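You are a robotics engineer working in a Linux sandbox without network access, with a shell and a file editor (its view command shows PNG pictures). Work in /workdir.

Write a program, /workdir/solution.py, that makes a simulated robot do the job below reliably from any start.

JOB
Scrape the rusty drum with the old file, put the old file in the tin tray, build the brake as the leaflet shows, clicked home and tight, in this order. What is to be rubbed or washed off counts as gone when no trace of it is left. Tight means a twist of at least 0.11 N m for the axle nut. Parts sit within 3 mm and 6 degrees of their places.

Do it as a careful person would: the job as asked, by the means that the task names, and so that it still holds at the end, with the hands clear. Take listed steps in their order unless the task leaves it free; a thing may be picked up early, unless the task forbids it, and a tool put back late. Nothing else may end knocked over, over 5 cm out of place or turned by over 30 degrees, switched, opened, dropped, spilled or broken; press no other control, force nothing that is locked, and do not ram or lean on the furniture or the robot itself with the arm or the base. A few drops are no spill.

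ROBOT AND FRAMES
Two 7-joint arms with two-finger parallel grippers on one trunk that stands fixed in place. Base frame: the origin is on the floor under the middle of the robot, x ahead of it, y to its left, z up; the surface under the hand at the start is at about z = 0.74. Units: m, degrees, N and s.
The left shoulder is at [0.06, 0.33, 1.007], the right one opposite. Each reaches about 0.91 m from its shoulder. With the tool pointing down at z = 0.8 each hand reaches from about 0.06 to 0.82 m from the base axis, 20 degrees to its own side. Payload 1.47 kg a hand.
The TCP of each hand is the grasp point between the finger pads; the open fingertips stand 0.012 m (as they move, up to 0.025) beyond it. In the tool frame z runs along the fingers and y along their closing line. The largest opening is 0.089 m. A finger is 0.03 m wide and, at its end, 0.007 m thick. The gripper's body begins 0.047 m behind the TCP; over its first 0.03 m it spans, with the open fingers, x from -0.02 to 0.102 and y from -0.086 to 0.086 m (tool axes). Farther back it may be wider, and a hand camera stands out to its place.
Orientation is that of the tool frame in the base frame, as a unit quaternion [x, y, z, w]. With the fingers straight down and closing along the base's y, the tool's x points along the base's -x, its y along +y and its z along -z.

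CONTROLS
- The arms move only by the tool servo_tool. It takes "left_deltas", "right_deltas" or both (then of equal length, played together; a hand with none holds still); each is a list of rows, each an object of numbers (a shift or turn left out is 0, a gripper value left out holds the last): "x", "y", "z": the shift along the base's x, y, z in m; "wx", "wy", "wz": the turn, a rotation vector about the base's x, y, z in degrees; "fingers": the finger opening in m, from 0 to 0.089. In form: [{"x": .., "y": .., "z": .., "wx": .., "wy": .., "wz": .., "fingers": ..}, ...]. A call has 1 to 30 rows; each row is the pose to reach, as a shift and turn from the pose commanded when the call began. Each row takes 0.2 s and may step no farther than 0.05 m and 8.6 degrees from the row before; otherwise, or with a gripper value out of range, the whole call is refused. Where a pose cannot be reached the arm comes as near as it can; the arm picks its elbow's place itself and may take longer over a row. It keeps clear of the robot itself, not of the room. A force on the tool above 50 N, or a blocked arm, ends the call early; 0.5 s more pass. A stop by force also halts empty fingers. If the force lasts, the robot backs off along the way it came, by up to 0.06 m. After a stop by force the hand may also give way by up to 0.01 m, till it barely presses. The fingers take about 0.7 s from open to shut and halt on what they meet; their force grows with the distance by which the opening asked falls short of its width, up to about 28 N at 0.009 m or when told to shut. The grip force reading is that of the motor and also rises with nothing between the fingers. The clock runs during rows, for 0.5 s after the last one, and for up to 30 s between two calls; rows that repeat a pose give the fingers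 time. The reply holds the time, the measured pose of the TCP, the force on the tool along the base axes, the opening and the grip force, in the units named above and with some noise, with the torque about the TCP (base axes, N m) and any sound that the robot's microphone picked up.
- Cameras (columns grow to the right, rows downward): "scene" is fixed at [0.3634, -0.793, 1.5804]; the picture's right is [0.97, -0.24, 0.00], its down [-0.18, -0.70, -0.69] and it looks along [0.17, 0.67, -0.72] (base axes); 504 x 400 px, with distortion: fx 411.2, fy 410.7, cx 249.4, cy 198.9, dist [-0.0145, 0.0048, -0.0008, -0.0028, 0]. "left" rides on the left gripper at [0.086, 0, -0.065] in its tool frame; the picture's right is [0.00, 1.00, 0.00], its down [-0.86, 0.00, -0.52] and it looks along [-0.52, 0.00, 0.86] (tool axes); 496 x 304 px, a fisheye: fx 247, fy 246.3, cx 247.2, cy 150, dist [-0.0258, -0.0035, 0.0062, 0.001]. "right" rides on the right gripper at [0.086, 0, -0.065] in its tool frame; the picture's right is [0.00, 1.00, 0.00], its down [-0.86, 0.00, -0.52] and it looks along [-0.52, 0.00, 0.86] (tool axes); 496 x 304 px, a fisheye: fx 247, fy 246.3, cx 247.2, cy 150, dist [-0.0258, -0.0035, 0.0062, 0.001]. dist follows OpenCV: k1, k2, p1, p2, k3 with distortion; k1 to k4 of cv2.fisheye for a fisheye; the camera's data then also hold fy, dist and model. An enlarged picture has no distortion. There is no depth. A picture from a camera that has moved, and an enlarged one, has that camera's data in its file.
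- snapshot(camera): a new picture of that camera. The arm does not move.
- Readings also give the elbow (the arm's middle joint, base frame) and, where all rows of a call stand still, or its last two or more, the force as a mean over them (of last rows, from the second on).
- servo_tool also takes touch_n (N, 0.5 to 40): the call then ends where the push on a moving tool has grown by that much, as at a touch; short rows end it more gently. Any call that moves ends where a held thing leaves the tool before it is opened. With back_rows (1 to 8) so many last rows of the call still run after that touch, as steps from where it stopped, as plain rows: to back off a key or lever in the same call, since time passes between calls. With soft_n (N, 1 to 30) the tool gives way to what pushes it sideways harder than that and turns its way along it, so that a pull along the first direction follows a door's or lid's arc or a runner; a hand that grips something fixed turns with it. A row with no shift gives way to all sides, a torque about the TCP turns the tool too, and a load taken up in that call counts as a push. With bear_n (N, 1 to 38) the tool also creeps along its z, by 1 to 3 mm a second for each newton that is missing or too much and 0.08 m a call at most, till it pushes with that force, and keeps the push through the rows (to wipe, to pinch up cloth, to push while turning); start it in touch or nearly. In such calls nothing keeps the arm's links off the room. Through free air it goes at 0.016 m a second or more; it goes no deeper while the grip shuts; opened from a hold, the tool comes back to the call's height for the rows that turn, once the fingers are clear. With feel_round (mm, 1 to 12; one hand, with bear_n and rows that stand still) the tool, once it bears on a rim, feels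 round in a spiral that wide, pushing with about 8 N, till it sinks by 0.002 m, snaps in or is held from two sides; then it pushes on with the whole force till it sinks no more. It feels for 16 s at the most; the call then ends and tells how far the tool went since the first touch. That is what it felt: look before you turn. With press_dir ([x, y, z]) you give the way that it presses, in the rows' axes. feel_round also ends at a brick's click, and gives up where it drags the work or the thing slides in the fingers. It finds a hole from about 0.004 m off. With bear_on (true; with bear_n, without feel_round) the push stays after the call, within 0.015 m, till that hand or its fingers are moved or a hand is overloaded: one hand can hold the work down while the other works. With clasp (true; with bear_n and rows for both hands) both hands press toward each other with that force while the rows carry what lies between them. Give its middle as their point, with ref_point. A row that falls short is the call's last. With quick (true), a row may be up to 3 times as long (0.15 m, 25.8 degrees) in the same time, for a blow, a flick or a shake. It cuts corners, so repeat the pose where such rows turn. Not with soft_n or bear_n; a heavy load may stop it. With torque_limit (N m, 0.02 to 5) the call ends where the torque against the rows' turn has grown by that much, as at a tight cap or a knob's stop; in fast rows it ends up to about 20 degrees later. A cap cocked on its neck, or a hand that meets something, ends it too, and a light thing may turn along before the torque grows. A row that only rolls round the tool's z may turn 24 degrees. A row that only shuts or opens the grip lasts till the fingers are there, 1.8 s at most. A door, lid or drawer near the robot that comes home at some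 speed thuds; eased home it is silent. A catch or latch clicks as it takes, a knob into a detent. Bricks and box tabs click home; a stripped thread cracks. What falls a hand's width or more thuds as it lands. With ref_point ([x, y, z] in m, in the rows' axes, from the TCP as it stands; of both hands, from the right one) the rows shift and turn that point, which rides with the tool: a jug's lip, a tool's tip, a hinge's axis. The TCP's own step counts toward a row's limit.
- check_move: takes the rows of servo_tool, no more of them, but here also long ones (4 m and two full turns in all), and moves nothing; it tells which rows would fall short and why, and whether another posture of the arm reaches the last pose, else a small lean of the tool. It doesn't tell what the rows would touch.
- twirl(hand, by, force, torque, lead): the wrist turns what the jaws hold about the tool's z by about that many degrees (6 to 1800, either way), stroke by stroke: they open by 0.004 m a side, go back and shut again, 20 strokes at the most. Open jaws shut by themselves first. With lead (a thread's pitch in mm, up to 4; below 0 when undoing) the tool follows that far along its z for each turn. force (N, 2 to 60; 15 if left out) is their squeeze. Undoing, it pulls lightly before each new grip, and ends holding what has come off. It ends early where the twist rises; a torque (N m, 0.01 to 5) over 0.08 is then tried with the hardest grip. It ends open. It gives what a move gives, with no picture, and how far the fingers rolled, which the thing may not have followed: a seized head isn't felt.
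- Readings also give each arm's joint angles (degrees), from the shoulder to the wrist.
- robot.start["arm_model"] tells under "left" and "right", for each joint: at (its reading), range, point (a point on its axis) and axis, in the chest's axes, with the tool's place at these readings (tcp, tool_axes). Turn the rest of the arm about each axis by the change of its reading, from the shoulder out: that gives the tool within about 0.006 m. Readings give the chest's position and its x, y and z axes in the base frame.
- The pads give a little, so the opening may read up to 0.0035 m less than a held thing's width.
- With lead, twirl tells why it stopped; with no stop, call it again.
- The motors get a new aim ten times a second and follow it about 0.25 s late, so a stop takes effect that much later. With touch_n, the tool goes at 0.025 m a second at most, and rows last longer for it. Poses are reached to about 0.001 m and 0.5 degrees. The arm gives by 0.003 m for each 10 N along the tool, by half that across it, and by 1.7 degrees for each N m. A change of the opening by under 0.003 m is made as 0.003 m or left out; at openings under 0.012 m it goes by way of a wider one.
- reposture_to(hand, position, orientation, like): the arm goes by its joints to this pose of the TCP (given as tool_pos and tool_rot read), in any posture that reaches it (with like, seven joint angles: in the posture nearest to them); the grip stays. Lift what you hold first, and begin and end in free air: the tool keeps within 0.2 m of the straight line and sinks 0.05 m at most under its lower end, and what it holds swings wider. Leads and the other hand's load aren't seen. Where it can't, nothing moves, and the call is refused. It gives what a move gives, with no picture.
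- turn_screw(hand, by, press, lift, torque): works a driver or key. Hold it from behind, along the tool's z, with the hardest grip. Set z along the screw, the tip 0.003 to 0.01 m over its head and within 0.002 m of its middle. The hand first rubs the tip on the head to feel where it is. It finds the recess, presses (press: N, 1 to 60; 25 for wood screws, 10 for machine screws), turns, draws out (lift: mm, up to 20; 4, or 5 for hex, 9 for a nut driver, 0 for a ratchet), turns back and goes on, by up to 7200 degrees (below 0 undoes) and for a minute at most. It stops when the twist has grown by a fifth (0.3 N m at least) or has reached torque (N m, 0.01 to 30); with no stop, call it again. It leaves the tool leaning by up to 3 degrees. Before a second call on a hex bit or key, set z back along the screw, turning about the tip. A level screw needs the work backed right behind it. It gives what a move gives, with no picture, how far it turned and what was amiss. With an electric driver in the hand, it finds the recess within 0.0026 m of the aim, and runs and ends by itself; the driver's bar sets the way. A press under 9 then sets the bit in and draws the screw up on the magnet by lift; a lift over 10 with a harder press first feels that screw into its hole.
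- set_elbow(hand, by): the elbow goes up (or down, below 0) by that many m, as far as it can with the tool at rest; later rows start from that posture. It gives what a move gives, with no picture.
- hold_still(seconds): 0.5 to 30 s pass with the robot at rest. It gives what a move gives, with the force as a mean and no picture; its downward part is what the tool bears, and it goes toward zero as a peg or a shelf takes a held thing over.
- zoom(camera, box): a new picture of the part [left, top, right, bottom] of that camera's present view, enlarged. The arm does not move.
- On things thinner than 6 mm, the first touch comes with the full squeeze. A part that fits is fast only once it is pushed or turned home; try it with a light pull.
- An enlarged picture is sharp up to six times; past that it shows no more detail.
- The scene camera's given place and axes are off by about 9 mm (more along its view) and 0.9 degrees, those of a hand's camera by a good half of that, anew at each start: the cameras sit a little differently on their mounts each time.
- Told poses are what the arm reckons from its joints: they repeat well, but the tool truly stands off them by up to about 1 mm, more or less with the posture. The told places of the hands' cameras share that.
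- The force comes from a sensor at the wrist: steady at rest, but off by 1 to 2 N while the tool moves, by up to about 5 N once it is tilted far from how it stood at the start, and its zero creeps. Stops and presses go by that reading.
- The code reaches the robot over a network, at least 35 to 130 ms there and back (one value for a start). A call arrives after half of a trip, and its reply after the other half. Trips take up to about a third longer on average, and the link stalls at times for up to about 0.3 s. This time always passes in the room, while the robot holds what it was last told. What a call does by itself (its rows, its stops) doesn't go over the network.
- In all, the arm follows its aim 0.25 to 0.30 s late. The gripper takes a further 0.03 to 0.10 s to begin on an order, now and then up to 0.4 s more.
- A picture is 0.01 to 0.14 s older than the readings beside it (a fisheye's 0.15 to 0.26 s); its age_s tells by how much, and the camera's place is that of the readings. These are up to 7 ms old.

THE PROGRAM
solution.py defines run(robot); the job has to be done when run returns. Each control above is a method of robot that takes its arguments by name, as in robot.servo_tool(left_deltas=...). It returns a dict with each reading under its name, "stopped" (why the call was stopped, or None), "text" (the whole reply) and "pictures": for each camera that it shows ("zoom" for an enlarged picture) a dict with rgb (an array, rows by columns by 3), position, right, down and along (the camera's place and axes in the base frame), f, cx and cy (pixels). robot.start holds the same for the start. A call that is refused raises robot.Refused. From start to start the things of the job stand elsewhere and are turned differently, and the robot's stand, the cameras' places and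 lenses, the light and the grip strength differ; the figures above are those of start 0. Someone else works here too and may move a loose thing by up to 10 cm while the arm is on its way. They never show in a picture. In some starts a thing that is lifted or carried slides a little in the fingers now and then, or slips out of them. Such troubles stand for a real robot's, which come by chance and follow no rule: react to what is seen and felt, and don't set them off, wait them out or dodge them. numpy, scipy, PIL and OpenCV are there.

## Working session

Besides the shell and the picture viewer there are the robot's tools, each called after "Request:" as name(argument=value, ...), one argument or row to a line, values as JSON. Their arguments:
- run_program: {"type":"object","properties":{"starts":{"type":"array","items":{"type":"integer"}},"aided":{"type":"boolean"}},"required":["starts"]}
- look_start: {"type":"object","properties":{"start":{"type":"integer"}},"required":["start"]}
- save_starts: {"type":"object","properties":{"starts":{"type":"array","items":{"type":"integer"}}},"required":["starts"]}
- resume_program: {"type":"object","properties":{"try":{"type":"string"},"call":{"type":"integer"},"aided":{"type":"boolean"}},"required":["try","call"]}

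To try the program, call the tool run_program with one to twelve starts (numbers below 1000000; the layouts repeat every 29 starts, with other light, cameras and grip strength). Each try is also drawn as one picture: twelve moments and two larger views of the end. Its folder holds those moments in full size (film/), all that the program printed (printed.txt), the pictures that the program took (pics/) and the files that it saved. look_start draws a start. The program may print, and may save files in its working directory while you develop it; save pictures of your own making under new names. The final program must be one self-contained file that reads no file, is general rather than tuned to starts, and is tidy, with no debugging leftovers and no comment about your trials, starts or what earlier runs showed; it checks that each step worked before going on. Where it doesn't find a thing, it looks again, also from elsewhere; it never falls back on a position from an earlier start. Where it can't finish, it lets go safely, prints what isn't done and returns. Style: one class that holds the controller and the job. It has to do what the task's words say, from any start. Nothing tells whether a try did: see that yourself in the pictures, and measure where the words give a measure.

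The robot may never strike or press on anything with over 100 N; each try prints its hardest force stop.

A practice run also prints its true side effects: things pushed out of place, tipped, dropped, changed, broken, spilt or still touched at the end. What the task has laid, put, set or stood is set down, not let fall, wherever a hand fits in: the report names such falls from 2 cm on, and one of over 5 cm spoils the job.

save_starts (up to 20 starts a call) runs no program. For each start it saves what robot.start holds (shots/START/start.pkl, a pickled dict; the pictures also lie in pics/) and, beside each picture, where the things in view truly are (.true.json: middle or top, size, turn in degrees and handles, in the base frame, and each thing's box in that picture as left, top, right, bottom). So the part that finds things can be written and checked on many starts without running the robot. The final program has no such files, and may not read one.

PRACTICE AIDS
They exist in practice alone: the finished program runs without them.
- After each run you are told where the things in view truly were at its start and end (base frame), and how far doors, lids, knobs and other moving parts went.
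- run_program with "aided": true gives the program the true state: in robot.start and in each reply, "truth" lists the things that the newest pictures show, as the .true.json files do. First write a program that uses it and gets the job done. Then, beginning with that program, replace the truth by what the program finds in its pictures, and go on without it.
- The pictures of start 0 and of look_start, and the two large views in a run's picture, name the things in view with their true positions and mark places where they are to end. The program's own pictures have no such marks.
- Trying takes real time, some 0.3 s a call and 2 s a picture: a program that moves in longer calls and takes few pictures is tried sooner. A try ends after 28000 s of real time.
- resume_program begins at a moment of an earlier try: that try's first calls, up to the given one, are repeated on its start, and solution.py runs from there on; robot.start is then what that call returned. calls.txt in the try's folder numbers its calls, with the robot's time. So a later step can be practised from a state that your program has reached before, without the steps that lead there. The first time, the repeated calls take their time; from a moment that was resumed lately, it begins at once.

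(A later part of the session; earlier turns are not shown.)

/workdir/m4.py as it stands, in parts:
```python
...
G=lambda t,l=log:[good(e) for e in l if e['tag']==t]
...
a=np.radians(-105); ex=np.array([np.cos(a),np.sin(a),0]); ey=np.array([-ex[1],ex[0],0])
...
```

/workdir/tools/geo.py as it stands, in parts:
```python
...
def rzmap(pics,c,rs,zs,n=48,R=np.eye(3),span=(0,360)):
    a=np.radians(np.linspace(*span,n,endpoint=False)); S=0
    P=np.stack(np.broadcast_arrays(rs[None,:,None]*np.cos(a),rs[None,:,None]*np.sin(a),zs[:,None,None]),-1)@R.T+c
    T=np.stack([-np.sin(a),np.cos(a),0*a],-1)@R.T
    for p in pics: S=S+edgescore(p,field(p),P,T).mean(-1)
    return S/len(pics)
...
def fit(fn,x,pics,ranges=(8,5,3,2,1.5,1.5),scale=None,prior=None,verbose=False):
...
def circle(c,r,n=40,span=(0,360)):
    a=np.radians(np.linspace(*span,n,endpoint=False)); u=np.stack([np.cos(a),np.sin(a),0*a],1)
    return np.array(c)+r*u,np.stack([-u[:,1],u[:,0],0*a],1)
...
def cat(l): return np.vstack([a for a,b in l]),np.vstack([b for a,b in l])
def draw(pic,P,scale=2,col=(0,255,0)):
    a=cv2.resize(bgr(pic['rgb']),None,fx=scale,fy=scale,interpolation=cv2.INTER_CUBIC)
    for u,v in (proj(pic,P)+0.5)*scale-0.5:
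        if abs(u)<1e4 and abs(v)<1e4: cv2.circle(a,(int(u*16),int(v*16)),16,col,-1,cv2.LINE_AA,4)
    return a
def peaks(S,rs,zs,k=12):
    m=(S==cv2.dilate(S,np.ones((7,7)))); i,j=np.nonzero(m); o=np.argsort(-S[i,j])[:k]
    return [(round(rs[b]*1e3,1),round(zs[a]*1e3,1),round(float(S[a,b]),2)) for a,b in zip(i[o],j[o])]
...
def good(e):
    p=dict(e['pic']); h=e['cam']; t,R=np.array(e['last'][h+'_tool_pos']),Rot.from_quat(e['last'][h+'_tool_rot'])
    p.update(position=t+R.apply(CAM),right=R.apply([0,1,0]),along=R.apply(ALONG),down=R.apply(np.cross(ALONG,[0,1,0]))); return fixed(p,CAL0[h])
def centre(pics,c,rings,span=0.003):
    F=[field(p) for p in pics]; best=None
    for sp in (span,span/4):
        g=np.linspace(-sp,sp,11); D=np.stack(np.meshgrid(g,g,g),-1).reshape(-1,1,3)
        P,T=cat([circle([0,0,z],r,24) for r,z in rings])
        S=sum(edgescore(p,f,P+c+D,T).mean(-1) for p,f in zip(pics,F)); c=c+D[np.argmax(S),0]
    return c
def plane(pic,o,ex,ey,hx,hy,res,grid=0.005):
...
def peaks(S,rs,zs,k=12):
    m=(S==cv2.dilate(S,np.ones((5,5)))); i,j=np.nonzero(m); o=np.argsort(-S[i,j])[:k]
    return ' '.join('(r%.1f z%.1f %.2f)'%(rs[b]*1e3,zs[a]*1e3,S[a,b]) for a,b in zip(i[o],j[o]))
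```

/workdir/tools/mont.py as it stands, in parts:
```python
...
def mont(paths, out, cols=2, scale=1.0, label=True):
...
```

View /workdir/view/a.png

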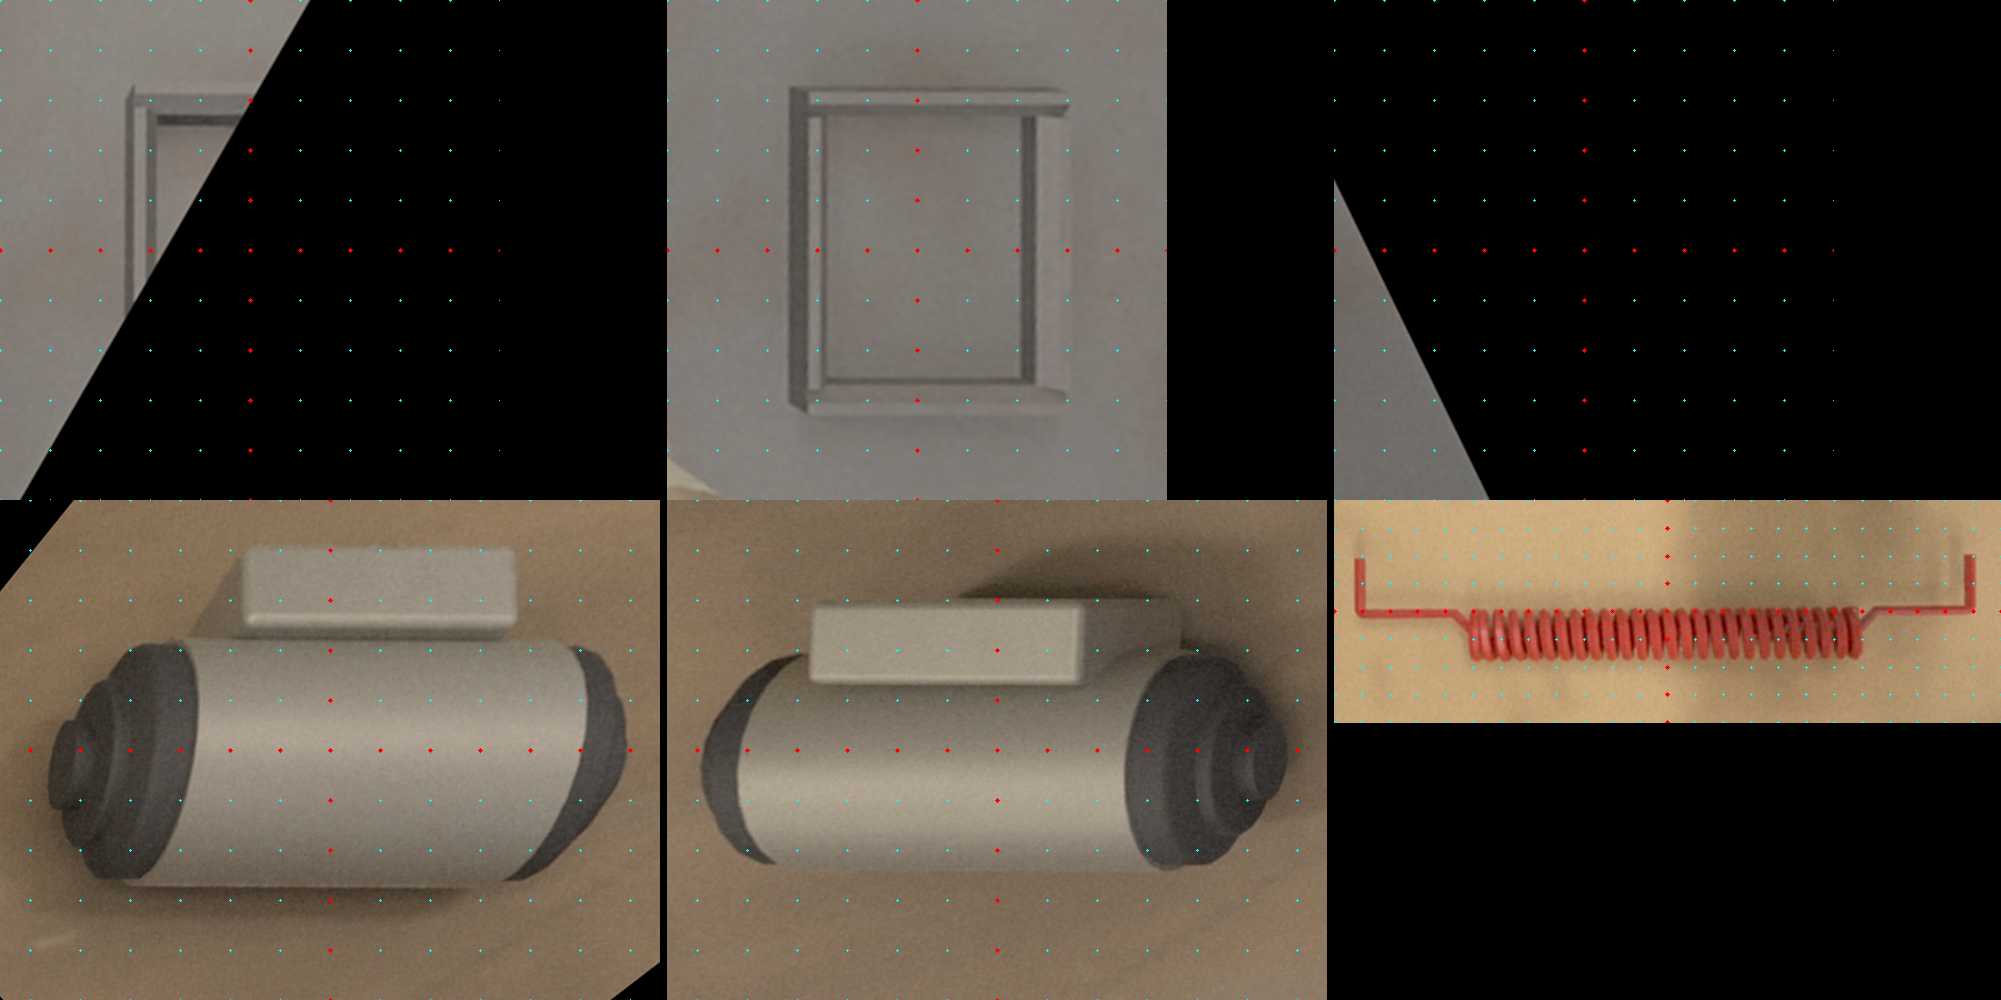

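```bash
cd /workdir; cat > m5.py <<'EOF'
exec(open('m4.py').read().split("for t,c,rings")[0])
p=G('drum')+G('floor',l8)+[good(l8[4]),good(l8[6])]; c=centre(p[:3],np.array([0.646,-0.298,0.74]),[(0.095,0.073),(0.092,0.073)],0.002); rs=np.arange(0.005,0.1,0.0002); zs=np.arange(0.0,0.08,0.0004)
print('drum',c,peaks(rzmap(p,c,rs,zs),rs,zs,16))
print('drum side',peaks(rzmap(p[-2:],c,rs,zs,span=(120,240)),rs,zs,16))
ims=[plane(good(l8[5]),c+[0,0,0.036],[0,-1,0],[0,0,1],0.11,0.045,0.00025,0.01)]
ims+=[plane(G('drum')[1],c+[0,0,0.029],[1,0,0],[0,1,0],0.11,0.11,0.00045,0.01)]
p=G('shoe')
def shoe(g,eye):
    ri,zw,rr,rl,zt,hm,sx,sy,ax,ay,r1,r2=g
    L=[circle([0,0,zw],ri,30,(-52,52)),circle([0,0,zt],rr,30,(-52,52)),circle([0,0,zt],rl,30,(-46,46)),circle([hm,0,zw],r1,12)]
    for s in(1,-1): L+=[circle([sx,s*sy,zw],r1,12),circle([ax,s*ay,zw],r2,12)]
    return cat(L)
def fn(x,i):
    R=Rot.from_rotvec([0,0,x[3]]).as_matrix(); P,T=shoe(x[4:],0); return p[i],P@R.T+x[:3],T@R.T,1
x=np.r_[0.5215,0.0603,0.7405,np.radians(91),np.array([60,16,85,91.5,30,71,56,38,41,54,2.6,3.6])*1e-3]
pr=np.r_[.01,.01,1e-6,.1,[.003]*12]; pr[4]=.003
x=fit(fn,x,p,(12,8,6,4,3,2,2,1.5),prior=pr,verbose=True); print(x[:4],x[4:]*1e3)
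ims+=[draw(p[i],fn(x,i)[1],1) for i in range(3)]
ims+=[plane(p[1],x[:3]+[0,0.06,0.030],[0,1,0],[-1,0,0],0.04,0.08,0.0003,0.005)]
g=[e for e in l8 if e['tag'].startswith('grip')]
gi=[]
for e in (g[1],g[3],g[5],g[6]):
    L=e['last']; t=np.array(L['right_tool_pos']); R=Rot.from_quat(L['right_tool_rot'])
    gi.append(plane(good(e),t+R.apply([0.015 if e is not g[6] else 0,0,-0.04]),R.apply([0,1,0] if e is not g[6] else [1,0,0]),R.apply([0,0,-1]),0.11,0.08,0.0003,0.01))
mont(gi,'view/b.png',2)
mont(ims[:2]+ims[2:],'view/a.png',3,0.75)
EOF
python3 m5.py
```

```text
drum [ 0.6458 -0.2971  0.74  ] (r12.2 z50.8 0.41) (r13.2 z49.6 0.40) (r12.4 z22.8 0.39) (r13.2 z23.2 0.38) (r14.0 z54.0 0.38) (r12.6 z42.4 0.37) (r15.2 z55.6 0.37) (r13.0 z28.4 0.37) (r95.2 z73.2 0.37) (r12.6 z40.0 0.37) (r22.0 z59.6 0.36) (r12.8 z16.4 0.35) (r14.2 z6.8 0.35) (r14.4 z2.8 0.35) (r14.0 z10.8 0.33) (r20.4 z60.0 0.33)
drum side (r26.2 z62.8 0.92) (r26.8 z63.2 0.92) (r17.0 z56.8 0.91) (r26.2 z33.2 0.88) (r96.2 z74.4 0.79) (r21.8 z62.4 0.74) (r92.4 z67.6 0.67) (r92.4 z64.0 0.61) (r88.0 z60.0 0.58) (r88.8 z68.0 0.56) (r89.8 z69.2 0.56) (r99.0 z76.8 0.54) (r5.0 z73.2 0.51) (r5.8 z52.8 0.48) (r6.4 z53.2 0.48) (r89.4 z58.8 0.47)
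fit: n 361 med px 0.1855806939442752
[0.5208 0.0633 0.7405 1.5843] [57.2027 14.9777 83.2553 88.8906 28.4694 69.5668 55.507  40.0969 40.4133 55.207   2.6279  3.52  ]
```

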